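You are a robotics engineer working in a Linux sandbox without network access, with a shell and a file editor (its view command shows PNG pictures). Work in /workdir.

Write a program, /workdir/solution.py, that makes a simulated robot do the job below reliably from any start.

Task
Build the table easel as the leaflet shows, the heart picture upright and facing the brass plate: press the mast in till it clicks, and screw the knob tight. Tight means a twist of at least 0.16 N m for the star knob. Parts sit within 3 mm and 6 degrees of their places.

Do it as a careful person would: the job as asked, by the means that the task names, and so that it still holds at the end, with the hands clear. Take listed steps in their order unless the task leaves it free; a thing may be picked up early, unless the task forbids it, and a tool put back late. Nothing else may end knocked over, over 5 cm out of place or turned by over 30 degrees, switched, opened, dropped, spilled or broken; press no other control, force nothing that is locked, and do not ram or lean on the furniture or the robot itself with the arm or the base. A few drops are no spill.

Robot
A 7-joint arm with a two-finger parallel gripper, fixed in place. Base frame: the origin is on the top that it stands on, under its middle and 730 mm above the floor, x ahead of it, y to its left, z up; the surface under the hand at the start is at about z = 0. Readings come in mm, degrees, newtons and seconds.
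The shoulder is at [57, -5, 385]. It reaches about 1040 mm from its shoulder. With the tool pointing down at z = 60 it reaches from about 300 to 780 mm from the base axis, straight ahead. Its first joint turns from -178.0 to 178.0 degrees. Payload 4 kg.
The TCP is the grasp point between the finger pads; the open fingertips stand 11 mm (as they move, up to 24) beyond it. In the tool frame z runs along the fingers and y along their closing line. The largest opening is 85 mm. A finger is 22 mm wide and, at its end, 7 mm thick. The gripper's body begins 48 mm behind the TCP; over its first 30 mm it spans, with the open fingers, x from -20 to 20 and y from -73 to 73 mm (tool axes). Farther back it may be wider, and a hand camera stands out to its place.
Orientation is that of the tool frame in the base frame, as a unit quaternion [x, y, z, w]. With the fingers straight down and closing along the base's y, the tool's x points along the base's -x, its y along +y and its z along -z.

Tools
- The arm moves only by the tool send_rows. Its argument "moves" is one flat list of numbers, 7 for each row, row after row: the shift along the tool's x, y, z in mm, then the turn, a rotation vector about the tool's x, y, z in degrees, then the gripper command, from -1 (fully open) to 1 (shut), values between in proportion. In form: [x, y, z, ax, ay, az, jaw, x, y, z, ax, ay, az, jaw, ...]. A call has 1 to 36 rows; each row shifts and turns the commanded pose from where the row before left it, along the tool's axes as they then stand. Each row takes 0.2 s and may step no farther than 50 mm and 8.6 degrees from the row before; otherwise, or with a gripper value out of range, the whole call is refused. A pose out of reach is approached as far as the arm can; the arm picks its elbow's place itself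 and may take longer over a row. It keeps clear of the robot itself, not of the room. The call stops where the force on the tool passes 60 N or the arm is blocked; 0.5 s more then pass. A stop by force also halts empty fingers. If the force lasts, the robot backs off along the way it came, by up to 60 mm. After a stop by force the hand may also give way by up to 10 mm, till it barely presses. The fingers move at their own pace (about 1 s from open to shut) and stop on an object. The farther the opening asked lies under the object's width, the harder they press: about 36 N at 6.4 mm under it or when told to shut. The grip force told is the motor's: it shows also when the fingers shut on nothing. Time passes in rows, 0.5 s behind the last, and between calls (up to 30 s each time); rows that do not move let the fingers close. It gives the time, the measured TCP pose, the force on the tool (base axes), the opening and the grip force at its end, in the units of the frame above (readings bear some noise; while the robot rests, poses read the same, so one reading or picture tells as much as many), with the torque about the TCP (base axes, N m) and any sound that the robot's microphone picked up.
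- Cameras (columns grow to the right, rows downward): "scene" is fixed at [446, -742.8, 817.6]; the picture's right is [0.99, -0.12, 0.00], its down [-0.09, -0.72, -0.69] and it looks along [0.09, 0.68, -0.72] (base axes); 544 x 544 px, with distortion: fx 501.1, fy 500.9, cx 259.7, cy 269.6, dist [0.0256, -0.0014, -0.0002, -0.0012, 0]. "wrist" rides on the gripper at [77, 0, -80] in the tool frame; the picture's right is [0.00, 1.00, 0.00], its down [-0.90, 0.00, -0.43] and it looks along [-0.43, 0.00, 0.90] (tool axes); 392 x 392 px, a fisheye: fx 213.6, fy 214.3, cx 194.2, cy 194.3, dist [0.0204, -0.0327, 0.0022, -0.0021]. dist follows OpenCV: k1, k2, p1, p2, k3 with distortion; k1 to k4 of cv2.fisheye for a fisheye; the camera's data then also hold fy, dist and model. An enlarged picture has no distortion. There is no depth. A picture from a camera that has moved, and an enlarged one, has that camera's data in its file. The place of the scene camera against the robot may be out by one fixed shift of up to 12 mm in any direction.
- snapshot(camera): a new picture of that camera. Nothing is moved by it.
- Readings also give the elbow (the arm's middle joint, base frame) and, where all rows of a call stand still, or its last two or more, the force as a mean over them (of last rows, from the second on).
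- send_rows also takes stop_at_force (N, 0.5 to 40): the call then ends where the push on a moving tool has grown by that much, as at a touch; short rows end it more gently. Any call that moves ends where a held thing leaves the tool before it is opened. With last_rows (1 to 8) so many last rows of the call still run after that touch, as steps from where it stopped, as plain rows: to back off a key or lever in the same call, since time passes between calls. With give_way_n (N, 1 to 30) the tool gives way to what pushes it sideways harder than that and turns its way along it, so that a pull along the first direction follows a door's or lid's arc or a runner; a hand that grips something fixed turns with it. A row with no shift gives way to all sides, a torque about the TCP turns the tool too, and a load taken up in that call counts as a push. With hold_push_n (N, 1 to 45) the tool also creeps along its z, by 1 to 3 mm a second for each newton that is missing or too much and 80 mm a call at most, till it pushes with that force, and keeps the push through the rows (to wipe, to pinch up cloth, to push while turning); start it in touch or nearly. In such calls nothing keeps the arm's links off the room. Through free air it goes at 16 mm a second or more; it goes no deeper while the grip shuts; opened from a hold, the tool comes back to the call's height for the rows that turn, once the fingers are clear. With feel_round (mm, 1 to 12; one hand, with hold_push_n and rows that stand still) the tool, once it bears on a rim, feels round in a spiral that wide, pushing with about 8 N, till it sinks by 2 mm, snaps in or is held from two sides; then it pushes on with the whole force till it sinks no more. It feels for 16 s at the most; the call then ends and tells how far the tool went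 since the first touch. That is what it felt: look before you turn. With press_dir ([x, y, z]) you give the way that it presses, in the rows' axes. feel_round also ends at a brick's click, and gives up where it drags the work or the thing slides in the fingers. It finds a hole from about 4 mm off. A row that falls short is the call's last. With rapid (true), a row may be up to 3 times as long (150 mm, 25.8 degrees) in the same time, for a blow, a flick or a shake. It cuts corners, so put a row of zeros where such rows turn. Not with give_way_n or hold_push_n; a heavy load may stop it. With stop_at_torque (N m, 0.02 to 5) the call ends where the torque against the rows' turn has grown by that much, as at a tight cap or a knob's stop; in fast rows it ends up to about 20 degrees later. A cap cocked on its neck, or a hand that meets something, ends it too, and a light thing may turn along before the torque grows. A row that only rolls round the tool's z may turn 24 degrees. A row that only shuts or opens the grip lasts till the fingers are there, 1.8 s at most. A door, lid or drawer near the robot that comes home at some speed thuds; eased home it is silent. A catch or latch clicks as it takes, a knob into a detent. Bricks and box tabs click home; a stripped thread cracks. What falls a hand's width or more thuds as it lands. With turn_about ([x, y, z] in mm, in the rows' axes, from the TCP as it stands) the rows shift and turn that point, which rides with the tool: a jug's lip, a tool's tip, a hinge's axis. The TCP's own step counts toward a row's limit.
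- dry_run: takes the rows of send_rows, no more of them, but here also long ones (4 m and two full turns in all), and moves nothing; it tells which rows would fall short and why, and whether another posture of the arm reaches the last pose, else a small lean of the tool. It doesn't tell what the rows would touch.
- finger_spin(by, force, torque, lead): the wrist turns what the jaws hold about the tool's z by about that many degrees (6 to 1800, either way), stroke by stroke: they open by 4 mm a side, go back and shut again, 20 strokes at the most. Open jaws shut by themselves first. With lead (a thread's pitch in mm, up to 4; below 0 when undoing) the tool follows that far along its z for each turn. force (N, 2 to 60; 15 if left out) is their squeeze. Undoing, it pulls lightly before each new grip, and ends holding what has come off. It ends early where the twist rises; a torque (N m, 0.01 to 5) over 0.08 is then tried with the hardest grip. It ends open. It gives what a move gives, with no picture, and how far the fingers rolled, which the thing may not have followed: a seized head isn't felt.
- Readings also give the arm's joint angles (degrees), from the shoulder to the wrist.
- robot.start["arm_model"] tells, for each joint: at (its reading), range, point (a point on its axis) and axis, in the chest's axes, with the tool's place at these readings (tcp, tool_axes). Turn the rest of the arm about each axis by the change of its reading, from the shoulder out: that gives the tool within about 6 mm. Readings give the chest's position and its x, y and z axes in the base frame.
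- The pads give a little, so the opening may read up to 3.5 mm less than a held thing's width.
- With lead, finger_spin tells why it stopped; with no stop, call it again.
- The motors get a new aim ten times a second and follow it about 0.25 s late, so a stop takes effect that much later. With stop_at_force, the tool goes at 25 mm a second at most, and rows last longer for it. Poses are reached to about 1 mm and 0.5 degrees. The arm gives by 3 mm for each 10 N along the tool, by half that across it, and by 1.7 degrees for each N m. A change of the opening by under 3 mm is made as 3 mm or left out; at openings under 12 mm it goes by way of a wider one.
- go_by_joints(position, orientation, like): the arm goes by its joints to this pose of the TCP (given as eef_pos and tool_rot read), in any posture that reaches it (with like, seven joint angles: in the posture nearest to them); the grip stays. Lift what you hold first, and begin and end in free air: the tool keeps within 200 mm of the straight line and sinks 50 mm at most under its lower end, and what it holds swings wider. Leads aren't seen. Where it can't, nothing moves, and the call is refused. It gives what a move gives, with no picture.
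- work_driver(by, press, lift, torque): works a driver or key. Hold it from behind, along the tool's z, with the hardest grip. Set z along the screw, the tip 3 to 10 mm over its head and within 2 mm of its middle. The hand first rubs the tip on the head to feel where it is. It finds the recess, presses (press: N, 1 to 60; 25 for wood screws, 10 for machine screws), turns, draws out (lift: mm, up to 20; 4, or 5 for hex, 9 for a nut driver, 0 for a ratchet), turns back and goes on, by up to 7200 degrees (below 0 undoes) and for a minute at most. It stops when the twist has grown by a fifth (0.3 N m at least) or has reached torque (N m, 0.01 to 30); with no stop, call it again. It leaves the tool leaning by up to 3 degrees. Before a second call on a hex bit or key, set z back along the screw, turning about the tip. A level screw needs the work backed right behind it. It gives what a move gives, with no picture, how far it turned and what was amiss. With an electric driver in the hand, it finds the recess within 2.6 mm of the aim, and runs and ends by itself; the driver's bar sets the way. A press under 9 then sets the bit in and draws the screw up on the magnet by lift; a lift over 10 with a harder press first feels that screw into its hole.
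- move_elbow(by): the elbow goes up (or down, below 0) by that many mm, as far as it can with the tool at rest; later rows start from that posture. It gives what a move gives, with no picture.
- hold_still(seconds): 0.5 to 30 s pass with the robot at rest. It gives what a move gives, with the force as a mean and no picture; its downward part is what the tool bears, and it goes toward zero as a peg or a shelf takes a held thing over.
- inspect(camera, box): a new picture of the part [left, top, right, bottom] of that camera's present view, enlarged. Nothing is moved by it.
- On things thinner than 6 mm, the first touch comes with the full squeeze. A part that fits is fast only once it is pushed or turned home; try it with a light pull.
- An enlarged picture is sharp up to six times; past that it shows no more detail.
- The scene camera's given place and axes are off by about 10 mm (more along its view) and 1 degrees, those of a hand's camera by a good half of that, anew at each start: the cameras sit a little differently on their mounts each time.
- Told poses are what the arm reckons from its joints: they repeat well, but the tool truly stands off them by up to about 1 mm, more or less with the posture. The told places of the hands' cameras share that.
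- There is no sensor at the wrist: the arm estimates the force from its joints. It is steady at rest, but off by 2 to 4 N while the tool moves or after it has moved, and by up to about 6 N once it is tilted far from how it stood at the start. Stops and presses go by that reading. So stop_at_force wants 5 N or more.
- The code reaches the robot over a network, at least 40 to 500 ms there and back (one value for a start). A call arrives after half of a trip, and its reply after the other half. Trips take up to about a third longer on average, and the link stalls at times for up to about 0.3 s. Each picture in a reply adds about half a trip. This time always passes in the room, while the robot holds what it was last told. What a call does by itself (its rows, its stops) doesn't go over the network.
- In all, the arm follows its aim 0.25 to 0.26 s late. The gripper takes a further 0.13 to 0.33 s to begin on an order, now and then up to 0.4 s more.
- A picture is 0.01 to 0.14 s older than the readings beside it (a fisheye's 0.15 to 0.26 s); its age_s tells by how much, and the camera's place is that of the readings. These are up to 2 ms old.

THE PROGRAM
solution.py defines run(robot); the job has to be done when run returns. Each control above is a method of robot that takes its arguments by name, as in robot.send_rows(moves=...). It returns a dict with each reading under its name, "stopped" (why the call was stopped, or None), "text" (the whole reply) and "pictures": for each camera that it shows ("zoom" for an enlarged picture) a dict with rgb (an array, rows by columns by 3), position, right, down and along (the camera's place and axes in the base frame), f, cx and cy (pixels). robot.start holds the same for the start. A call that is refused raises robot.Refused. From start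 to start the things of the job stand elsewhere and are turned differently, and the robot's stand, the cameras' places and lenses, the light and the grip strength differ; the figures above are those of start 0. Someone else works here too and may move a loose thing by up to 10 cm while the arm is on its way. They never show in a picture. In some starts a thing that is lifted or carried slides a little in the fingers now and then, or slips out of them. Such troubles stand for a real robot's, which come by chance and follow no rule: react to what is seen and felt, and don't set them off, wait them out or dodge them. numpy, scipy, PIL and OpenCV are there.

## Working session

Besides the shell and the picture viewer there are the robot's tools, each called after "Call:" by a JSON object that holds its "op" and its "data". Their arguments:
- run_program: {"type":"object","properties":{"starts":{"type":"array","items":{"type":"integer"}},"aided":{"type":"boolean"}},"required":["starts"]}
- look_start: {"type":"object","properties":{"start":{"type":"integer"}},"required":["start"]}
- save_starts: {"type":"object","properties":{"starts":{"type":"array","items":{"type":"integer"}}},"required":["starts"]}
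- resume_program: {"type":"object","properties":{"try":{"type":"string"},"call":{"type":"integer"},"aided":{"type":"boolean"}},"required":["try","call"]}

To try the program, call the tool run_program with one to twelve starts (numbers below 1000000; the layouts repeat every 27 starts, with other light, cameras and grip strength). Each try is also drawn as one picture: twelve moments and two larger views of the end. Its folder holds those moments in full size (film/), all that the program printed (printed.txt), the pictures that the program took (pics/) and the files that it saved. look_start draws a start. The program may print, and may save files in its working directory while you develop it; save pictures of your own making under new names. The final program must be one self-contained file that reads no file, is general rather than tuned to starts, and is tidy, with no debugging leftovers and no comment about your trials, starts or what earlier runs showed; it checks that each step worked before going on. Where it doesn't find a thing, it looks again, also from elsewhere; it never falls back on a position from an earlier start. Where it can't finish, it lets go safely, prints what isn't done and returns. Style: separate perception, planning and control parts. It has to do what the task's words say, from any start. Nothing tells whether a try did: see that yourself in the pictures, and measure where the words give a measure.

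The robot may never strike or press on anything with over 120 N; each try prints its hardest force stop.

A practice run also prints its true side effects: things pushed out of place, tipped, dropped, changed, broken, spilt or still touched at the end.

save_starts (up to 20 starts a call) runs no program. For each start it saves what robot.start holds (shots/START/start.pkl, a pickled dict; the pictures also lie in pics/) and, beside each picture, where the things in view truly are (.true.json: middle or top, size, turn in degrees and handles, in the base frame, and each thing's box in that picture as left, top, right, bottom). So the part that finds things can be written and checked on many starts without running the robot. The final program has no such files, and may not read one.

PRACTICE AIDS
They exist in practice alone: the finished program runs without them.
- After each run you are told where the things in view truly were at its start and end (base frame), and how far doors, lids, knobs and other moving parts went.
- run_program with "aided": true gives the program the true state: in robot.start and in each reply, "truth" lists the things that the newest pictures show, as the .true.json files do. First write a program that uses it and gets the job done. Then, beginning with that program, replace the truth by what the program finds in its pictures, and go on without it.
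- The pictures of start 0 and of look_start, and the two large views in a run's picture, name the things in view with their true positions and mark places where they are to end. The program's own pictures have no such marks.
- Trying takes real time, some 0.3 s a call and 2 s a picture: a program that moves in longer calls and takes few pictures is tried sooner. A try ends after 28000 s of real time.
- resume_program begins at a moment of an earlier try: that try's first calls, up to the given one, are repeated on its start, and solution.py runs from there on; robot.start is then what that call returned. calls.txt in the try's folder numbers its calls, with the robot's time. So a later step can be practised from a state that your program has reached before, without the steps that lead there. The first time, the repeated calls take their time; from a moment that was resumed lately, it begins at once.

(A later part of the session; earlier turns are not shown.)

```bash
cd /workdir && cat src/h_eyes.py src/g_body.py
```

```text
class Eyes:
    """Takes the wrist camera to things and tells where they are."""

    SURE, SEEN = 0.33, 0.18
    TILES = ((-0.8, 0.1, -0.68, 0.22), (-0.1, 0.8, -0.68, 0.22), (-0.95, 0.13, -1.45, -0.37), (-0.13, 0.95, -1.45, -0.37))

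    def __init__(self, body):
        self.body, self.scene = body, body.scene
        self.camera = body.robot.start["pictures"]["wrist"]
        told = pose(np.c_[self.camera["right"], self.camera["down"], self.camera["along"]], self.camera["position"])
        self.told_mount = self.mount = inverse(body.tool) @ told
        overview = body.robot.start["pictures"]["scene"]
        aim = overview["position"] - overview["along"] * overview["position"][2] / overview["along"][2]
        self.audience = overview["position"]
        self.bearing = azimuth(aim - body.arm.shoulder)
        self.stations, self.survey = [], []

    def window(self, left, right, top, bottom):
        """An enlarged picture between these slopes off the camera's axis."""
        x, y = np.meshgrid(np.linspace(left, right, 9), np.linspace(top, bottom, 9))
        camera = self.camera
        lens = np.array([[camera["f"], 0, camera["cx"]], [0, camera["fy"], camera["cy"]], [0, 0, 1]])
        pixels = cv2.fisheye.distortPoints(np.dstack([x, y]).reshape(1, -1, 2), lens, np.array(camera["dist"][:4], float))
        u, v = pixels.reshape(9, 9, 2).transpose(2, 0, 1)
        box = np.clip([u[:, 0].max(), v[0].max(), u[:, -1].min(), v[-1].min()], 0, len(camera["rgb"]))
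        self.body.settle()
        picture = self.body.robot.inspect(camera="wrist", box=[int(round(b)) for b in box])["pictures"]["zoom"]
        return View(picture, self.body.hand, self.mount)

    def zoom(self, points, margin=12):
        """An enlarged picture of these points, as far as the camera has them in view."""
        local = apply(inverse(self.body.tool @ self.mount), points)
        depth = np.maximum(local[:, 2:], 30)
        low, high = (np.clip((local[:, :2] + side * margin) / depth, (-1, -1.2), (1, 0.75)) for side in (-1, 1))
        middle, half = (low.min(0) + high.max(0)) / 2, max((high.max(0) - low.min(0)).max() / 2, 0.16)
        return self.window(middle[0] - half, middle[0] + half, middle[1] - half, middle[1] + half)

    def go_and_see(self, point, distance, merit=None):
        """Takes the camera to a distance from a point, with the point in view above the fingers."""
        body = self.body
        turns = np.array([turn(Z, yaw) @ turn(Y, 180 + pitch) @ turn(X, roll) for yaw in range(0, 360, 20)
                          for pitch, roll in ((0, 0), (-15, 0), (15, 0), (-28, 0), (28, 0), (0, 25), (0, -25))])
        tools = shift(*point) @ turns @ shift(*-apply(self.mount, distance * unit((0, -0.2, 1))))
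        postures, spare = body.arm.reach(tools[:, None])
        cost = np.abs(postures[:, 0] - body.posture).max(1) / 180 + angle(tools[:, :3, 2], -Z) / 30
        if merit:
            cost -= merit(tools)
        blockers = [thing for thing in self.scene.things() if np.linalg.norm(thing.middle - point) > 90]
        for k in np.argsort(cost):
            eye = (tools[k] @ self.mount)[:3, 3]
            if spare[k] > 5 and not any(thing.hides(eye, point[None] + 15 * Z)[0] for thing in blockers):
                if self.scene.room_for_arm(postures[k], body.load) > FREE_AIR:
                    return body.travel(tools[k, None])
        raise Setback("there is no place to look from")

    def go_round(self, thing):
        """Takes the camera close to a part, to see it from another side and not end-on."""
        before = (self.body.tool @ self.mount)[:3, 3] - thing.middle

        def merit(tools):
            rays = unit((tools @ self.mount)[:, :3, 3] - thing.middle)
            end_on = np.abs(rays @ thing.pose[:3, 2]) * (thing.shape is MAST)
            return np.minimum(angle(rays, before), 25) / 15 - 8 * np.maximum(end_on, 0.75)

        self.go_and_see(thing.middle, 130 + 1.6 * thing.shape.radius, merit)

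    def widen_survey(self):
        """Takes pictures of the table from the next station high above it; tells whether one was left."""
        body = self.body
        wall_known = any(thing.shape is WALL for thing in self.scene.fixed)
        offsets = np.array([-20, 20, 0, -55, 55] if wall_known else [-20, 20, 0])
        for bearing in np.clip(np.clip(self.bearing, -100, 50) + offsets, -120, 70):
            out = heading(bearing)
            tool = frame(-Z - 0.27 * out, -out, body.arm.shoulder * (1, 1, 0) + 450 * out + 600 * Z) @ inverse(self.mount)
            if all(abs(bearing - done) > 10 for done in self.stations) and self.scene.room(apply(tool, body.load)) > 45:
                self.stations.append(bearing)
                body.travel(tool[None])
                self.survey += [self.window(*tile) for tile in self.TILES]
                return True
        return False

    def scan(self, shape, rests, ground, centre=(0, 0, 0), radius=1050, own=(), **options):
        """The pose of a shape in the survey, which is widened until the shape shows clearly; or None."""
        while True:
            for view in self.survey:
                view.settle(self.mount, view.hand, *(t for t in self.scene.things(*own) if t.shape not in (MAT, WALL)))
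            merit, at = search(self.survey, shape, rests, ground, centre, radius, **options)
            if merit > self.SURE * (0.75 if shape.name == FOOT.name else 1) or not self.widen_survey():
                return at if merit > self.SEEN else None

    def take_stock(self):
        """Finds everything on the table."""
        scene = self.scene
        self.widen_survey()
        self.widen_survey()
        leaflet = self.scan(LEAFLET, [LEAFLET_LEAN], scene.ground,
                            doubt=lambda poses: apply(inverse(poses), self.audience)[:, 2] < 0)
        if leaflet is not None:
            scene.fixed += [Thing(LEAFLET, leaflet), Thing(WALL, leaflet @ inverse(LEAFLET_LEAN))]
        for shape in (FOOT, PICTURE, MAST, LEDGE, HOLDER, KNOB):
            if shape in RACKS:
                at = self.scan(shape.joined(RACKS[shape]), SIDES[:1], lambda _: scene.table + MAT.high[2])
            else:
                at = self.scan(shape, SIDES[:1], scene.ground)
            if at is not None:
                scene.parts[shape] = Thing(shape, at)
            if shape is FOOT:
                self.calibrate()
            elif shape in RACKS and at is not None:
                scene.fixed.append(Thing(RACKS[shape], at))
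                mat = self.scan(MAT, SIDES[:1], lambda _: scene.table, at[:3, 3], 160)
                if mat is not None:
                    scene.fixed.append(Thing(MAT, levelled(mat, scene.table)))
        self.survey = []

    def calibrate(self):
        """Learns how the camera sits on the hand by looking at the foot from several sides."""
        sightings, turns = [], []

        def novelty(tools):
            every = np.concatenate([np.broadcast_to(turns[-3:], (len(tools), len(turns[-3:]), 3, 3)), tools[:, None, :3, :3]], 1)
            every = every - every.mean(1, keepdims=True)
            return -0.5 * np.linalg.inv(np.einsum("nkij,nkil->njl", every, every) + 0.03 * np.eye(3)).trace(0, 1, 2)

        if FOOT not in self.scene.parts:
            self.recover(FOOT)
        for distance in (480, 260, 330, 260) * 3:
            self.go_and_see(self.scene.parts[FOOT].middle, distance, novelty if turns else None)
            view = self.look(FOOT)
            if view is None:
                self.recover(FOOT)
                continue
            turns.append(self.body.tool[:3, :3])
            sightings.append((view, *fit([view], [self.scene.parts[FOOT]], [], (10, 10, 10, 3, 3, 3))))
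            if len(sightings) >= 4:
                mount, foot, misfit = true_mount(self.told_mount, sightings[-4:], self.scene.parts[FOOT])
                if misfit < 4.5:
                    self.mount, self.scene.table = mount, foot[2, 3]
                    return self.scene.place(FOOT, levelled(foot, foot[2, 3]))
        raise Setback("the views of the foot don't agree")

    def look(self, shape, sure=True):
        """Looks closely at a loose part from where the hand is, and notes its pose; gives the view, or None if it's gone.

        Unless one is sure which way round it lies, that is judged anew, and the part has to show clearly.
        """
        scene, others = self.scene, self.scene.things(shape)
        for _ in range(3):
            thing = scene.parts[shape]
            view = self.zoom(thing.corners)
            where, doubt = (thing.middle, 50, [thing.pose], others), turned_from(shape, thing.pose)
            if sure:
                merit, at = search([view], shape, [nearest_rest(thing)], scene.ground, *where, doubt=doubt)
            else:
                view.discount(others)
                merit, at = search_fallen([view], shape, scene.levels, *where, lambda poses: doubt(poses) / 4)
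            if merit < (self.SEEN if sure else 0.8 * self.SURE):
                return None
            if shape in (MAST, LEDGE, HOLDER):
                at = which_way(view, Thing(shape, at), others, 150 * sure)
            scene.place(shape, min(alike(shape, at), key=lambda turned: gap(turned, thing.pose)[1]))
            if np.linalg.norm(scene.parts[shape].middle - thing.middle) < 16:
                return view
        return None

    def sightings(self, shape):
        """Poses at which a missing part, or the easel, seems to lie: first near its last place, then anywhere."""
        scene, views, own, refuted = self.scene, [], (), np.zeros((0, 3))
        if shape is FOOT and FOOT in scene.parts:
            last, own = scene.easel(), (FOOT, *scene.seated)
        else:
            last = scene.parts.pop(shape, None)
        form, ground = (last.shape if last else shape), (scene.ground if shape is FOOT else scene.levels)

        def doubt(poses):
            middles = apply(poses, form.middle)
            again = (np.linalg.norm(middles[:, None] - refuted, axis=2) < 25).any(1)
            return 0.1 * again + 0.2 * scene.behind_leaflet(middles) + (turned_from(form, last.pose)(poses) / 4 if last else 0)

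        for distance in (430, 520) if last else ():
            place, before = last.middle * (1, 1, 0), self.body.tool
            self.go_and_see(place, distance, (lambda tools: gap(before, tools)[1] / 60) if views else None)
            views.append(self.window(-0.52, 0.52, -0.72, 0.32))
            views[-1].settle(self.mount, self.body.hand, *self.body.cargo)
            views[-1].discount(scene.things(*own))
            where = ground, place, 260, (), scene.things(*own), doubt
            merit, at = search(views, form, RESTS[FOOT], *where) if shape is FOOT else search_fallen(views, form, *where)
            if merit > 1.2 * self.SEEN:
                yield at
                refuted = np.r_[refuted, [apply(at, form.middle)]]
        self.stations, self.survey = [], []
        self.widen_survey()
        for _ in range(2):
            at = self.scan(form, RESTS[shape], ground, own=own, doubt=doubt)
            if at is None:
                break
            yield at
            refuted = np.r_[refuted, [apply(at, form.middle)]]
            self.widen_survey()

    def confirm(self, shape):
        """Whether a part that may have tumbled shows clearly near where it is thought to be; its pose is noted."""
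        if self.look(shape, sure=False) is None:
            return False
        if shape is PICTURE and not lies_flat(self.scene.parts[shape]):
            self.look_at_face()
        return True

    def recover(self, shape):
        """Finds what isn't where it was thought to be, and makes sure of a part by a close look from another side."""
        scene = self.scene
        for at in self.sightings(shape):
            scene.place(shape, at)
            if shape is FOOT:
                return
            self.go_round(scene.parts[shape])
            if self.confirm(shape):
                return
            del scene.parts[shape]
        raise Gone("it is nowhere to be seen")

    def look_in_hand(self):
        """Measures how the part sits between the pads; tells whether it showed there."""
        body, shape = self.body, self.body.held.shape
        view = self.zoom(body.cargo[0].corners)
        view.settle(self.mount)
        merit, at = find_held(view, Thing(shape, body.tool @ between_pads(shape, body.held.pose)), self.scene.parts.values())
        if merit > 0.7 * self.SEEN:
            body.held = Thing(shape, inverse(body.tool) @ at)
        return merit > 0.7 * self.SEEN

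    def look_at_face(self):
        """Looks at the picture from its front, if need be from its back, and notes how it is turned."""
        scene = self.scene
        for _ in range(2):
            picture = scene.parts[PICTURE]
            front = -picture.pose[:3, 1]

            def facing(tools):
                sine = unit((tools @ self.mount)[:, :3, 3] - picture.middle) @ front
                return 6 * np.minimum(np.maximum(sine, -0.5 * sine), 0.6)

            self.go_and_see(picture.middle, 300, facing)
            view, others = self.zoom(picture.corners), scene.things(PICTURE)
            hints = picture.pose @ LIKES[PICTURE]
            merit, at = search([view], PICTURE, [nearest_rest(picture)], scene.ground, picture.middle, 30, hints, others)
            if merit < self.SEEN:
                raise Lost("it doesn't show where it was")
            turns = min(at @ LIKES[PICTURE], key=lambda turned: gap(turned, picture.pose)[1]) @ LIKES[PICTURE]
            best = np.argmax([view.rate(PICTURE, turned[None], 1)[1, 0] + 0.02 * (k == 0) for k, turned in enumerate(turns)])
            scene.place(PICTURE, turns[best])
            if best < 4:
                break

    def look_at_easel(self):
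        """Measures the foot and what sits on it; gives the view, or None if the easel is gone."""
        scene = self.scene
        for _ in range(3):
            easel = scene.easel()
            others, points = scene.things(FOOT, *scene.seated) + self.body.cargo, apply(easel.pose, easel.shape.marks[0])
            covered = np.any([thing.hides((self.body.tool @ self.mount)[:3, 3], points) for thing in (self.body.hand, *others)], 0)
            view = self.zoom(np.vstack([points[~covered], scene.parts[FOOT].corners]))
            at = fit([view], [easel], others, (1, 1, 0.6, 0.08, 0.08, 0.3))[0]
            merit = score([view], easel.shape, at[None], 0.5, others)[0]
            rival, elsewhere = search([view], easel.shape, SIDES[:1], scene.ground, easel.middle, 50, (), others, tilt=0)
            if max(merit, rival) < 0.7 * self.SEEN:
                return None
            if rival < merit + 0.03:
                break
            at = levelled(elsewhere, scene.table)
            scene.place(FOOT, at)
        scene.place(FOOT, at)
        for shape in scene.seated:
            spread = (0.2, 0.2, 0.2, 0.1, 0.1, 0.3) if shape is MAST else (0.3, 0.3, 0.2, 0.2, 0.2, 1.2)
            scene.parts[shape] = Thing(shape, fit([view], [scene.parts[shape]], scene.things(shape) + self.body.cargo, spread)[0])
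        return view

    def sits(self, shape, seat):
        """Whether the part shows at this pose on the easel; the pose that it shows at is noted."""
        scene = self.scene
        for _ in range(2):
            scene.place(shape, scene.parts[FOOT].pose @ seat)
            if shape is PICTURE:
                self.look_at_face()
            if self.look_at_easel() is not None:
                break
            self.recover(FOOT)
            self.go_and_see(apply(scene.parts[FOOT].pose @ seat, shape.middle), 260)
        due, others = Thing(shape, scene.parts[FOOT].pose @ seat), scene.things(shape)
        view, found = self.zoom(due.corners), []
        seeds = scene.parts[shape].pose[None] if shape is PICTURE else due.pose @ turn(Z, np.arange(0, 60, 10) * (shape is KNOB))
        for spread, doubt in (((0.4, 0.4, 0.3, 0.4, 0.4, 2), 0), ((2, 2, 4, 4, 4, 3), 0.05)):
            for at in climb([view], shape, seeds, np.array(spread), 3, others):
                at = fit([view], [Thing(shape, at)], others, np.maximum(spread, 0.6))[0]
                found.append((score([view], shape, at[None], 0.4, others)[0] - doubt, at))
        merit, at = max(found, key=lambda f: f[0])
        scene.place(shape, at)
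        if merit < self.SEEN:
            raise Lost("it doesn't show on the easel")
        swing = angle(at[:3, 2], due.pose[:3, 2]) if shape is KNOB else gap(at, due.pose)[1]
        return np.linalg.norm(scene.parts[shape].middle - due.middle) < 2.8 and swing < 5


# ======================================================================================
# Control
# ======================================================================================

class Setback(Exception):
    """A step didn't work out."""


class Lost(Setback):
    """A part isn't where it was."""


class Gone(Setback):
    """A part wasn't found anywhere."""


class Blocked(Setback):
    """The arm didn't get through on a way that seemed free."""


class Refusal(Setback):
    """The robot declined a call."""


class Body:
    """Moves the arm and the gripper."""

    def __init__(self, robot):
        self.robot, self.reading = robot, robot.start
        self.arm = Arm(robot.start)
        self.scene = Scene(self.arm)
        self.aim, self.asked, self.settled = self.tool, 85.0, False
        self.held, self.held_width = None, 0.0

    def call(self, control, **arguments):
        try:
            self.reading = getattr(self.robot, control)(**arguments)
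        except self.robot.Refused as refusal:
            self.aim = self.tool
            raise Refusal(f"{control} was refused: {refusal}") from None
        self.settled = control == "hold_still"
        if control != "send_rows" or self.reading["stopped"]:
            self.aim = self.tool
        if self.held and self.opening < self.held_width - 6:
            self.scene.parts[self.held.shape], self.held = self.cargo[0], None
            self.grip(self.held_width + 9)
            raise Lost("it slipped out of the fingers")
        return self.reading

    @property
    def tool(self):
        return pose(Rotation.from_quat(self.reading["tool_rot"]).as_matrix(), self.reading["eef_pos"])

    @property
    def posture(self):
        return np.array(self.reading["joint angles"], float)

    @property
    def opening(self):
        return float(self.reading["gripper_width"])

    @property
    def hand(self):
        return Thing(hand_shape(round(self.opening)), self.tool)

    @property
    def force(self):
        return np.array(self.reading["contact_force"], float)

    @property
    def cargo(self):
        """What the hand holds, if anything, at its pose in the room."""
        return [Thing(self.held.shape, self.tool @ self.held.pose)] if self.held else []

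    @property
    def load(self):
        """The points, in the tool's frame, of the hand and of what it holds."""
        points = self.hand.shape.points
        return np.vstack([points, apply(self.held.pose, self.held.shape.points)]) if self.held else points

    def rows(self, steps, **options):
        jaw = 1 - 2 * self.asked / 85
        return self.call("send_rows", moves=[float(v) for step in steps for v in (*step, jaw)], **options)

    def grip(self, opening):
        self.asked = float(np.clip(opening, 0, 85))
        self.rows([np.zeros(6)])

    def settle(self):
        if not self.settled:
            self.call("hold_still", seconds=0.5)

    def follow(self, path, **options):
        """Moves the tool through poses, with a row for each; tells whether it was stopped on the way."""
        path, self.aim = np.array([self.aim, *path]), path[-1]
        return bool(self.rows(to_vector(inverse(path[:-1]) @ path[1:]), **options)["stopped"])

    def line(self, goal, speed=200, **options):
        """Moves the tool straight to a pose; tells whether it was stopped on the way."""
        distance, swing = gap(self.aim, goal)
        count = int(np.clip(np.ceil(max(distance / (0.2 * speed), swing / 7)), 1, 36))
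        return self.follow(between(self.aim, goal, np.arange(1, count + 1) / count), **options)

    def wipe(self, path, push):
        """Moves the tool, which is in touch at the path's first pose, slowly along it while it pushes down."""
        steps = [between(a, b, np.linspace(0, 1, int(max(gap(a, b) / np.array([6, 3]))) + 2)[1:]) for a, b in zip(path, path[1:])]
        steps = np.concatenate([path[[0, 0]], *steps])
        steps = to_vector(inverse(np.r_[steps[:1], steps[:-1]]) @ steps)
        down = (-Z @ self.tool[:3, :3]).tolist()
        any(self.rows(steps[k:k + 36], hold_push_n=push, press_dir=down)["stopped"] for k in range(0, len(steps), 36))
        self.aim = self.tool

    def holding_at(self, at):
        """The pose of the tool that has the held part at this pose."""
        return at @ inverse(self.held.pose)

    def near(self, goal):
        distance, swing = gap(self.tool, goal)
        return distance < 22 and swing < 12

    def swing(self, posture, splits=2):
        """Goes to a posture by the joints, in halves if it is refused as a whole; tells whether it was stopped."""
        goal = self.arm.chain(posture[None])[2][0]
        try:
            return bool(self.call("go_by_joints", position=goal[:3, 3].tolist(), like=posture.tolist(),
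                                  orientation=Rotation.from_matrix(goal[:3, :3]).as_quat().tolist())["stopped"])
        except Refusal:
            if not splits:
                raise
            return self.swing((self.posture + posture) / 2, splits - 1) or self.swing(posture, splits - 1)

    def travel(self, path):
        """Takes the tool, clear of all that is known, to the first pose of a path that it is to follow from there."""
        goal, posture = path[0], self.arm.reach(path[None])[0][0, 0]
        if self.near(goal):
            self.line(goal, 60)
            return
        way = None
        if self.held:
            way = self.scene.low_way(self.tool, self.posture, path, self.load, self.held.middle)
        if way is not None:
            stopped = any(self.follow(way[k:k + 36]) for k in range(0, len(way), 36))
        else:
            route = self.scene.route(self.tool, self.posture, goal, posture, self.load)
            if route is None:
                raise Setback("there is no free way")
            top, stops, over = route
            stopped = gap(self.tool, top)[0] > 5 and self.line(top)
            stopped = stopped or any(self.swing(stop) for stop in stops)
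            stopped = stopped or gap(over, goal)[0] > 5 and self.line(goal)
        if stopped or gap(self.tool, goal)[0] > 15:
            raise Blocked("the arm fell short of its aim")
```

```bash
cd /workdir && cat src/a_base.py src/e_scene.py src/f_grasps.py
```

```text
"""Builds the table easel: mast, ledge, heart picture, top holder and star knob, in this order.

Lengths are in mm and angles in degrees; poses are 4 x 4 matrices in the base frame.
"""
import collections
import contextlib
import functools
import itertools

import cv2
import numpy as np
from scipy.ndimage import minimum_filter
from scipy.optimize import least_squares
from scipy.spatial.transform import Rotation

# ======================================================================================
# Geometry
# ======================================================================================

X, Y, Z = np.eye(3)


def unit(v):
    v = np.asarray(v, float)
    return v / np.maximum(np.linalg.norm(v, axis=-1, keepdims=True), 1e-12)


def pose(rotation=np.eye(3), position=(0, 0, 0)):
    rotation, position = np.asarray(rotation, float), np.asarray(position, float)
    out = np.zeros(np.broadcast_shapes(rotation.shape[:-2], position.shape[:-1]) + (4, 4))
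    out[..., :3, :3], out[..., :3, 3], out[..., 3, 3] = rotation, position, 1
    return out


def shift(x=0.0, y=0.0, z=0.0):
    return pose(position=(x, y, z))


def turn(axis, degrees):
    vectors = np.multiply.outer(np.asarray(degrees, float), axis)
    return pose(Rotation.from_rotvec(vectors, degrees=True).as_matrix())


def from_vector(v):
    """The pose for a shift and a rotation vector."""
    v = np.asarray(v, float)
    return pose(Rotation.from_rotvec(v[..., 3:], degrees=True).as_matrix(), v[..., :3])


def to_vector(t):
    return np.concatenate([t[..., :3, 3], Rotation.from_matrix(t[..., :3, :3]).as_rotvec(degrees=True)], -1)


def inverse(t):
    back = np.swapaxes(t[..., :3, :3], -1, -2)
    return pose(back, -(back @ t[..., :3, 3:])[..., 0])


def apply(t, points):
    """Carries points by one pose, or by each of a stack of poses."""
    points = np.asarray(points, float)
    if points.ndim == 1:
        return t[..., :3, :3] @ points + t[..., :3, 3]
    return points @ np.swapaxes(t[..., :3, :3], -1, -2) + t[..., None, :3, 3]


def gap(a, b):
    """The distance and the angle between two poses."""
    v = to_vector(inverse(a) @ b)
    return np.linalg.norm(v[..., :3], axis=-1), np.linalg.norm(v[..., 3:], axis=-1)


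def angle(a, b):
    return np.degrees(np.arccos(np.clip(np.sum(unit(a) * unit(b), -1), -1, 1)))


def heading(degrees):
    return np.array([np.cos(np.radians(degrees)), np.sin(np.radians(degrees)), 0.0])


def azimuth(v):
    return np.degrees(np.arctan2(v[..., 1], v[..., 0]))


def frame(z, y, origin=(0, 0, 0)):
    """The pose with this z axis and, as nearly as can be, this y axis."""
    z = unit(z)
    x = unit(np.cross(y, z))
    return pose(np.stack([x, np.cross(z, x), z], -1), origin)


def levelled(t, height):
    """The pose without its tilt, and at this height."""
    return shift(*t[:2, 3], height) @ turn(Z, azimuth(t[:3, 0]))


def between(a, b, parts):
    """Poses on the straight way from a to b."""
    parts = np.asarray(parts, float)[:, None]
    return a @ from_vector(parts * to_vector(inverse(a) @ b))


def glide(a, b, long_way=False):
    """Poses in small steps from a to b, turning about the vertical the short way or the long way round."""
    *_, z, w = Rotation.from_matrix((b @ inverse(a))[:3, :3]).as_quat()
    yaw = (np.degrees(2 * np.arctan2(z, w)) + 180) % 360 - 180
    yaw -= np.copysign(360, yaw) * long_way
    unturned = pose((turn(Z, -yaw) @ b)[:3, :3], b[:3, 3])
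    distance, tilt = gap(a, unturned)
    count = np.ceil(max(distance / 25, np.hypot(yaw, tilt) / 6) - 1e-6)
    parts = np.arange(1, count + 1) / max(count, 1)
    straight = between(a, unturned, parts)
    return pose((turn(Z, yaw * parts) @ straight)[:, :3, :3], straight[:, :3, 3])


class Scene:
    """What is known to stand where, and the ways for the arm between it."""

    def __init__(self, arm):
        self.arm = arm
        self.fixed = [PEDESTAL]
        self.parts = {}
        self.seated = []
        self.failed_grips = []
        self.table = 0.0

    def things(self, *without):
        return self.fixed + [thing for shape, thing in self.parts.items() if shape not in without]

    def place(self, shape, at):
        """Notes the pose of a part; the foot takes along all that sits on it."""
        self.parts[shape] = Thing(shape, at)
        if shape is FOOT:
            self.parts.update({rider: Thing(rider, at @ STEPS[rider].seat) for rider in self.seated})

    def easel(self):
        """The foot and all that sits on it, as one thing."""
        return Thing(easel_shape(*self.seated), self.parts[FOOT].pose)

    def seat(self, shape):
        """Where a part belongs, going by the pose of the part that it goes on."""
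        seat, base = STEPS[shape][:2]
        return self.parts[base].pose @ (seat if base is FOOT else inverse(STEPS[base].seat) @ seat)

    def ground(self, points):
        """The height of the table, or of a mat, under the points."""
        heights = np.full(len(points), self.table)
        for mat in (thing for thing in self.fixed if thing.shape is MAT):
            heights[(np.abs(apply(inverse(mat.pose), points))[:, :2] < MAT.high[:2]).all(1)] = self.table + MAT.high[2]
        return heights

    def levels(self, points):
        """Where a fallen part may lie: the heights of the ground or the easel, and of what else stands there."""
        ground = self.ground(points)
        heights = np.array([ground, ground])
        for thing in (t for t in self.things() if t.shape in (FOOT, LEDGE, HOLDER, *RACKS.values()) and t.pose[2, 2] > 0.99):
            local, boxes = apply(inverse(thing.pose), points)[:, None, :2], thing.shape.boxes
            over = ((local > boxes[:, 0:4:2]) & (local < boxes[:, 1:4:2])).all(2)
            rows = heights[0 if thing.shape in (FOOT, *self.seated) else 1:]
            np.maximum(rows, np.where(over, thing.pose[2, 3] + boxes[:, 5], -np.inf).max(1), out=rows)
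        return heights

    def behind_leaflet(self, points):
        local = [apply(inverse(thing.pose), points) for thing in self.fixed if thing.shape is LEAFLET]
        return np.any([(p[:, 2] < 0) & (np.abs(p[:, 0]) < LEAFLET.high[0]) for p in local], 0)

    def room(self, points, *without):
        """How far the points keep from the table and from all things."""
        points = points.reshape(-1, 3)
        return min(points[:, 2].min() - self.table, *(thing.distance(points) for thing in self.things(*without)))

    def inside(self, points):
        """How far the points lie within the part of the table that is known from what stands on it."""
        known = np.vstack([thing.corners for thing in self.fixed if thing.shape is MAT] + [self.parts[FOOT].corners])
        table = cv2.convexHull(known[:, :2].astype(np.float32))
        return np.array([cv2.pointPolygonTest(table, point[:2].tolist(), True) for point in points])

    def free_sites(self, *without):
        """Some places on the table, well apart, that are roomy and in easy reach; the best first."""
        sites = np.stack(np.meshgrid(np.arange(-300, 900, 25), np.arange(-700, 700, 25), 0.0), -1).reshape(-1, 3)
        sites = sites[self.inside(sites) > 30]
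        sites[:, 2] = self.ground(sites)
        around = np.array([40 * way + height * Z for way in (X, -X, Y, -Y) for height in (60, 120)])
        room = np.array([self.room(site + around, *without) for site in sites])
        level = np.array([np.ptp(self.ground(site + around)) < 1 for site in sites])
        awkward = np.abs(np.linalg.norm((sites - self.arm.shoulder)[:, :2], axis=1) - 480) / 5 - room - 30 * level
        chosen = []
        for site in sites[np.argsort(awkward)]:
            if all(np.linalg.norm(site - other) > 45 for other in chosen):
                chosen.append(site)
        return chosen[:8]

    def room_for_arm(self, postures, load):
        """How far the arm keeps from everything; the load is the points that ride with the tool."""
        joints, _, tools = self.arm.chain(postures)
        if self.arm.spare(postures, joints).min() < -4:
            return 0.0
        links = np.vstack([joints[:, 3], joints[:, 5], (joints[:, 3] + joints[:, 5]) / 2, apply(tools, (0, 0, -250))])
        bulk = links[:, None] + 50 * unit(np.array(list(itertools.product((-1, 0, 1), repeat=3))))
        return min(self.room(apply(tools, load)), self.room(bulk))

    def room_on_swing(self, a, b, load):
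        return self.room_for_arm(np.linspace(a, b, int(np.abs(b - a).max() / 3) + 2), load)

    def exits(self, tool, posture, load):
        """Poses in free air, with their postures, that a straight line joins with this pose; the nearest first."""
        if self.room_for_arm(posture[None], load) > FREE_AIR:
            yield 0, tool, posture
        out = (tool[:3, 3] - self.arm.shoulder) * (1, 1, 0)
        inward = unit(out) * np.clip(470 - np.linalg.norm(out), -200, 200)
        least = min(self.room(apply(tool, load)) - 3, 12)
        steps = list(itertools.product((50, 110, 180, 260), (Z, Z + inward / 250, -tool[:3, 2])))
        paths = np.array([between(tool, shift(*rise * way) @ tool, np.linspace(0, 1, 15)[1:]) for rise, way in steps])
        for (rise, _), path, postures, spare in zip(steps, paths, *self.arm.track(posture, paths)):
            if spare > 0 and self.room(apply(path, load)) > least and self.room_for_arm(postures[-1:], load) > FREE_AIR:
                yield rise, path[-1], postures[-1]

    def route(self, tool, posture, goal, goal_posture, load):
        """A way to a goal: the pose to rise to, the postures to swing through and the pose to come down from."""
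        starts, ends = (list(itertools.islice(self.exits(*end, load), 7)) for end in ((tool, posture), (goal, goal_posture)))
        pairs = sorted(itertools.product(starts, ends), key=lambda pair: pair[0][0] + pair[1][0])
        for arch in (0, 20, 40, 60):
            for (_, top, a), (_, over, b) in pairs:
                stops = [a, (a + b) / 2 - arch * np.eye(7)[1], b] if arch else [a, b]
                if all(self.room_on_swing(p, q, load) > FREE_AIR for p, q in zip(stops, stops[1:])):
                    return top, stops[1:], over
        return None

    def low_ways(self, start, end, long_way):
        """Series of poses for a part's middle from the start to the end; those that stay low and over the table first."""
        ways = []
        for rise, aside, extra in itertools.product((0, 30, 70, 120, 190), ASIDES, (0, 35)):
            up, near = shift(z=rise) @ start, shift(*aside[:2], start[2, 3] + rise - end[2, 3]) @ end
            top = max(end[2, 3] + extra, near[2, 3]) - end[2, 3]
            corners = [start, up, near, shift(*aside[:2], top) @ end, shift(z=top) @ end, end]
            ways.append(np.concatenate([glide(a, b, long_way and a is up) for a, b in zip(corners, corners[1:])]))
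        return sorted(ways, key=lambda way: np.sum(way[:, 2, 3] + 3 * np.maximum(0, 30 - self.inside(way[:, :3, 3]))))

    def low_way(self, tool, posture, path, load, middle):
        """Tool poses that carry a part, whose middle rides with the tool, low over the table to a path; or None."""
        first, last = (self.room(apply(at, load)) - 3 for at in (tool, path[0]))
        onward = np.concatenate([glide(a, b) for a, b in zip(path, path[1:])] + [path[-1:]])

        def free(way):
            growth = 4 * np.maximum(0, np.arange(len(way)) - 3)
            needs = np.minimum(FREE_AIR - 4, np.minimum(first + growth, last + growth[::-1]))
            return all(self.room(apply(at, load)) > need for at, need in zip(way, needs))

        for long_way in (False, True):
            ways = self.low_ways(tool @ shift(*middle), path[0] @ shift(*middle), long_way)
            ways = list(itertools.islice(filter(free, (way @ shift(*-middle) for way in ways)), 20))
            longest = max(map(len, ways), default=0)
            tracks = np.array([[*way, *[way[-1]] * (longest - len(way)), *onward] for way in ways])
            for way, postures, spare in zip(ways, *self.arm.track(posture, tracks)) if ways else ():
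                if spare > 3 and self.room_for_arm(postures[:len(way)], np.array([[0, 0, -150]])) > FREE_AIR:
                    return way
        return None


FREE_AIR = 22
ASIDES = [0 * X] + [130 * heading(a) for a in range(0, 360, 45)]


def pinches(shape):
    """Where the pads may press on a part: (point, closing axis, width, drawback)."""
    levels = (2, 4, 6, 9, 12, 14, 16)
    if shape is MAST:
        return [(z * Z + off * np.cross(axis, Z), axis, width, (132 - z) / 50 + (axis is X) * 0.2 + abs(off) / 3)
                for z in (132, 108, 87, 45) for axis, width in ((Y, 14), (X, 22)) for off in (0, 4, -4, 7, -7)]
    if shape is LEDGE:
        return ([((x, 0, z), Y, 52.8, abs(z - 9) / 6 + abs(x) / 25)
                 for x in (-58, -50, -40, -30, 0, 30, 40, 50, 58) for z in levels]
                + [((x, y, 9), Z, 18, 1) for x in (-55, -30, 30, 55) for y in (-15, 0, 15)])
    if shape is PICTURE:
        return [((x, 0, 58.5 + z), Y, 16, (abs(abs(x) - 38) + abs(abs(z) - 25)) / 40)
                for x in (-46, -39, -20, 20, 39, 46) for z in (-44, -25, 25, 44)]
    if shape is HOLDER:
        return ([((x, 0, z), Y, 53, abs(z - 9) / 6 + abs(x) / 20) for x in (-12, 0, 12) for z in levels]
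                + [((0, 13, z), X, 56, 1 + abs(z - 9) / 6) for z in levels]
                + [((x, 12, 9), Z, 18, 1) for x in (-18, 18)])
    return [((0, 0, z), heading(a), 32, abs(z - 14) / 4) for a in range(0, 180, 30) for z in (6.5, 9, 11.5, 14, 16.5)]


def between_pads(shape, seen):
    """The pose of a part in the tool's frame once the pads have squared and centred it."""
    axes = [seen[:3, :3] @ np.cross(Z, np.cross(seen[1, :3], Z))] if shape is KNOB else [*seen[:3, :3].T, *-seen[:3, :3].T]
    closing = unit(max(axes, key=lambda axis: axis[1]))
    squared = turn(unit(np.cross(closing, Y)), angle(closing, Y)) @ pose(seen[:3, :3])
    pivot = apply(inverse(seen), (0, 0, 12))
    squared = shift(*(0, 0, 12) - apply(squared, pivot)) @ squared
    return shift(y=-apply(squared, shape.middle)[1]) @ squared


class Grasps:
    """A set of tool poses in a part's frame, with the widths that they grip and their drawbacks."""

    def __init__(self, tools, widths, drawbacks):
        self.tools, self.widths, self.drawbacks = np.array(tools), np.array(widths), np.array(drawbacks)

    def __getitem__(self, chosen):
        return Grasps(self.tools[chosen], self.widths[chosen], self.drawbacks[chosen])


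@functools.lru_cache(None)
def grasps_of(shape):
    tools, widths, drawbacks = [], [], []
    for (point, axis, width, drawback), side in itertools.product(pinches(shape), (1, -1)):
        fan = shift(*point) @ turn(axis, np.arange(0, 360, 7.5)) @ frame(Y if axis is Z else -Z, side * axis)
        if shape is not PICTURE:
            fan = fan[fan[:, 2, 2] * np.sign(point[2] - shape.middle[2]) < 0.2]
        fan = fan @ shift(z=8 - fingertip(width))
        tools += list(fan)
        widths += [width] * len(fan)
        crowded = np.linalg.norm(apply(inverse(fan), shape.points) - CAMERA, axis=2).min(1) < 85
        drawbacks += list(drawback + 1.5 * (fan[:, 0, 0] * point[0] < -10) + 3 * crowded)
    return Grasps(tools, widths, drawbacks)


class Handling:
    """Chooses how to take a part and where to bring it: to its seat or, to take it anew, to a free spot.

    The margins for a part that is held are smaller than those that its grasp was chosen with.
    """

    BACK, HOVER, TWIST = 85, 22, -50

    def __init__(self, scene, shape):
        self.scene, self.shape, self.grasps = scene, shape, grasps_of(shape)
        self.twist = self.TWIST if shape is KNOB else 0
        self.leads_on = functools.cache(lambda k: self.direct(self.spots[0][k]) is not None)

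    def path(self, at, tools, rise, twist=0):
        """For each grasp: the tool drawn back from the part (which it has given a twist), on it, and with it raised."""
        on = at @ tools
        return np.stack([at @ turn(Z, twist) @ tools @ shift(z=-self.BACK), on, pose(position=rise) @ on], -3)

    def headroom(self, at, grasps):
        """How far the fingertips stay above the lowest point of the part."""
        on = at @ grasps.tools
        lowest = on[:, 2, 3] + fingertip(grasps.widths) * on[:, 2, 2]
        lowest -= 11 * np.abs(on[:, 2, 0]) + (grasps.widths / 2 + 7) * np.abs(on[:, 2, 1])
        return lowest - apply(at, self.shape.points)[..., 2].min(-1)

    def suits(self, at, grasps, held=False):
        """Which grasps come from above and keep off the ground."""
        upright = angle((at @ grasps.tools)[:, :3, 2], -Z) < (88 if held else 80)
        return upright & (self.headroom(at, grasps) > (-8 if held else 0.8))

    def costs(self, at, grasps, rise, twist=0, held=False):
        """How awkward grasps are with the part at a pose, or one grasp at many; infinite where they are ruled out."""
        todo = self.suits(at, grasps, held)
        at, tools = np.broadcast_arrays(at, grasps.tools)
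        spare = np.full(len(todo), -99.0)
        spare[todo] = self.scene.arm.reach(self.path(at[todo], tools[todo], rise, twist))[1]
        lean = angle((at @ tools)[:, :3, 2], -Z) / (15 if twist else 35)
        failures = sum(1.5 * (np.maximum(*gap(grip, at @ tools)) < 14) for grip in self.scene.failed_grips if len(todo))
        return np.where(spare > (0 if held else 4), lean ** 2 + np.maximum(0, 12 - spare) / 6 + failures, np.inf)

    def play(self, at, tool, width, rise, least=0, held=False):
        """The widest play of the fingers with which the hand gets to and from this grasp freely, or 0."""
        scene, leeway = self.scene, 2 * held
        back, on, raised = self.path(at, tool, rise)
        way, shut = between(back, on, np.linspace(0, 1, 7)), hand_shape(round(width)).points
        if scene.room(apply(between(on, raised, np.linspace(0, 1, 8)), shut), self.shape) + leeway < 0.5:
            return 0
        for play, margin in PLAYS:
            points = apply(way, hand_shape(round(min(85, width + play))).points).reshape(-1, 3)
            high = points[points[:, 2] > scene.table + 16]
            if play >= least and scene.room(high, self.shape) + leeway > margin:
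                if min(scene.room(points, self.shape), Thing(self.shape, at).distance(points)) + leeway > 2:
                    return play
        return 0

    def lift(self):
        return (40 if self.shape in RACKS else 30) * Z

    def hover(self, seat):
        return (STEPS[self.shape].entry + self.HOVER) * seat[:3, 2]

    def seats(self):
        return alike(self.shape, self.scene.seat(self.shape))

    def seating_costs(self, grasps, held=False):
        """The costs of the grasps at each of the part's like turns in its seat."""
        return np.array([self.costs(seat, grasps, self.hover(seat), self.twist, held) for seat in self.seats()])

    def endings(self):
        return self.seating_costs(self.grasps)

    def direct(self, at, extra=0.0):
        """The best grasp that takes the part from this pose to its seat, with the fingers' play, or None."""
        grasps, seats, found = self.grasps, self.seats(), []
        useful = np.flatnonzero(np.isfinite(self.endings).any(0))
        costs = self.endings[:, useful] + (grasps.drawbacks + extra)[useful] + self.costs(at, grasps[useful], self.lift())
        play_here = functools.cache(lambda k: self.play(at, grasps.tools[k], grasps.widths[k], self.lift()))
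        for turned, k in cheapest(costs, 400):
            if found and costs[turned, k] > min(cost for cost, _ in found):
                break
            tool, width, seat, play = grasps.tools[useful[k]], grasps.widths[useful[k]], seats[turned], play_here(useful[k])
            if play and self.play(seat, tool, width, self.hover(seat), 14):
                found.append((costs[turned, k] + (PLAYS[0][0] - play) / 10, (tool, width, play)))
        return min(found, key=lambda f: f[0])[1] if found else None

    def rests(self):
        """The ways for the part to lie that some grasp leads on from, each with how easily it topples."""
        onward = self.grasps[np.isfinite(self.endings).any(0)]
        rests = [resting(self.shape, rest) for rest in RESTS[self.shape]]
        sizes = [np.ptp(apply(rest, self.shape.points), axis=0) for rest in rests]
        return [(rest, size[2] / size[:2].min()) for rest, size in zip(rests, sizes)
                if size[2] < 13 * size[:2].min() and self.suits(rest, onward).any()]

    def spots(self):
        """Poses of the part at rest on free, level places, and their drawbacks."""
        scene, spots, drawbacks = self.scene, np.zeros((0, 4, 4)), []
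        for (rank, site), (rest, tippy) in itertools.product(enumerate(scene.free_sites(self.shape)), self.rests):
            for at in shift(*site) @ turn(Z, np.arange(0, 360, 30)) @ rest:
                points = apply(at, self.shape.points)
                rim = site + (points - site) * (1.2, 1.2, 0)
                if np.ptp(scene.ground(rim)) < 1 and scene.room(points + 30 * Z, self.shape) > 20:
                    spots, drawbacks = np.r_[spots, [at]], drawbacks + [rank / 5 + tippy / 3]
        return spots, np.array(drawbacks)

    def stopover(self, tool, width, hand, held=False):
        """Where to let go of the part with this grasp, or None; and whether it can go from there straight to its seat."""
        (spots, drawbacks), grasp, nearest = self.spots, Grasps([tool], [width], [0]), None
        drops = np.maximum(0, 0.8 - self.headroom(spots, grasp))
        distances, swings = gap(hand, spots @ tool)
        costs = self.costs(spots, grasp, self.lift(), 0, held) + drawbacks + drops / 2 + distances / 250 + swings / 60
        for (k,) in cheapest(costs, 40 if held else 12):
            over = shift(z=drops[k]) @ spots[k]
            if self.play(over, tool, width, self.lift(), 14, held):
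                if self.leads_on(k):
                    return over, True
                nearest = over if nearest is None else nearest
        return nearest, False

    def askew(self, at):
        """Level grasps across the part at a slant, for a part out of square reach; it swings round as they shut."""
        grasps = self.grasps[np.abs((at @ self.grasps.tools)[:, 2, 1]) < 0.5]
        on = at @ grasps.tools
        pads = on @ pose(position=(fingertip(grasps.widths)[:, None] - 8) * Z)
        across = on[:, :3, 1] * (1, 1, 0)
        level = frame(np.cross(on[:, :3, 0], across), across)
        slants = np.array([0, 14, -14, 22, -22, 29, -29])
        tools = pose(position=pads[:, :3, 3]) @ turn(Z, slants)[:, None] @ level @ inverse(pads) @ on
        return Grasps((inverse(at) @ tools).reshape(-1, 4, 4), np.tile(grasps.widths, len(slants)),
                      (grasps.drawbacks + np.abs(slants)[:, None] / 5).ravel())

    def grasp(self, at, hand):
        """How to take the part: the tool's pose in its frame, the width to grip and the play to come with; or None."""
        found = self.direct(at, gap(hand, at @ self.grasps.tools)[1] / 150)
        if found or not self.rests:
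            return found
        for tool, width, play in itertools.islice(self.takings(at, self.grasps, hand), 30):
            spot, leads_on = self.stopover(tool, width, at @ tool)
            if leads_on:
                return tool, width, play
            if found is None and spot is not None and spot[2, 2] > at[2, 2] + 0.5:
                found = tool, width, play
        return found or next(self.takings(at, self.askew(at), hand, True), None)

    def takings(self, at, grasps, hand, loosely=False):
        """Those of the grasps that take the part from this pose and could lay it down in a useful way; the best first."""
        grasps = grasps[np.any([self.suits(rest, grasps, loosely) for rest, _ in self.rests], 0)]
        costs = self.costs(at, grasps, self.lift()) + grasps.drawbacks + gap(hand, at @ grasps.tools)[1] / 150
        for (k,) in cheapest(costs, 400):
            play = self.play(at, grasps.tools[k], grasps.widths[k], self.lift())
            if play:
                yield grasps.tools[k], grasps.widths[k], play

    def destination(self, tool, width, hand, anew):
        """Where to bring the held part, or None, and whether that is its seat; a free spot is favoured to take it anew."""
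        spot, seats = self.stopover(tool, width, hand, True)[0] if anew else None, self.seats()
        costs = self.seating_costs(Grasps([tool], [width], [0]), True)[:, 0] + gap(hand, seats @ tool)[1] / 150
        for (turned,) in cheapest(costs, len(seats) * (spot is None)):
            if self.play(seats[turned], tool, width, self.hover(seats[turned]), held=True):
                return seats[turned], True
        return spot if anew else self.stopover(tool, width, hand, True)[0], False

    def turning(self, knob, hand):
        """The path to a square grip on the knob on its stud."""
        square = knob @ shift(z=6 + fingertip(32)) @ turn(Y, 180)
        paths = self.path(square, turn(Z, np.arange(0, 360, 30)), 0 * Z)[:, :2]
        spare = self.scene.arm.reach(paths)[1]
        return paths[np.argmax(np.minimum(spare, 15) - gap(hand, paths[:, 0])[1] / 30)]


# By how much the fingers open beyond a part's width, and how far the hand then has to keep from other things.
PLAYS = ((32, 10), (24, 7), (14, 5), (9, 2))


def cheapest(costs, count):
    """The indices of the lowest finite costs, in order."""
    order = np.argsort(costs, axis=None)[:min(count, np.isfinite(costs).sum())]
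    return zip(*np.unravel_index(order, costs.shape))
```

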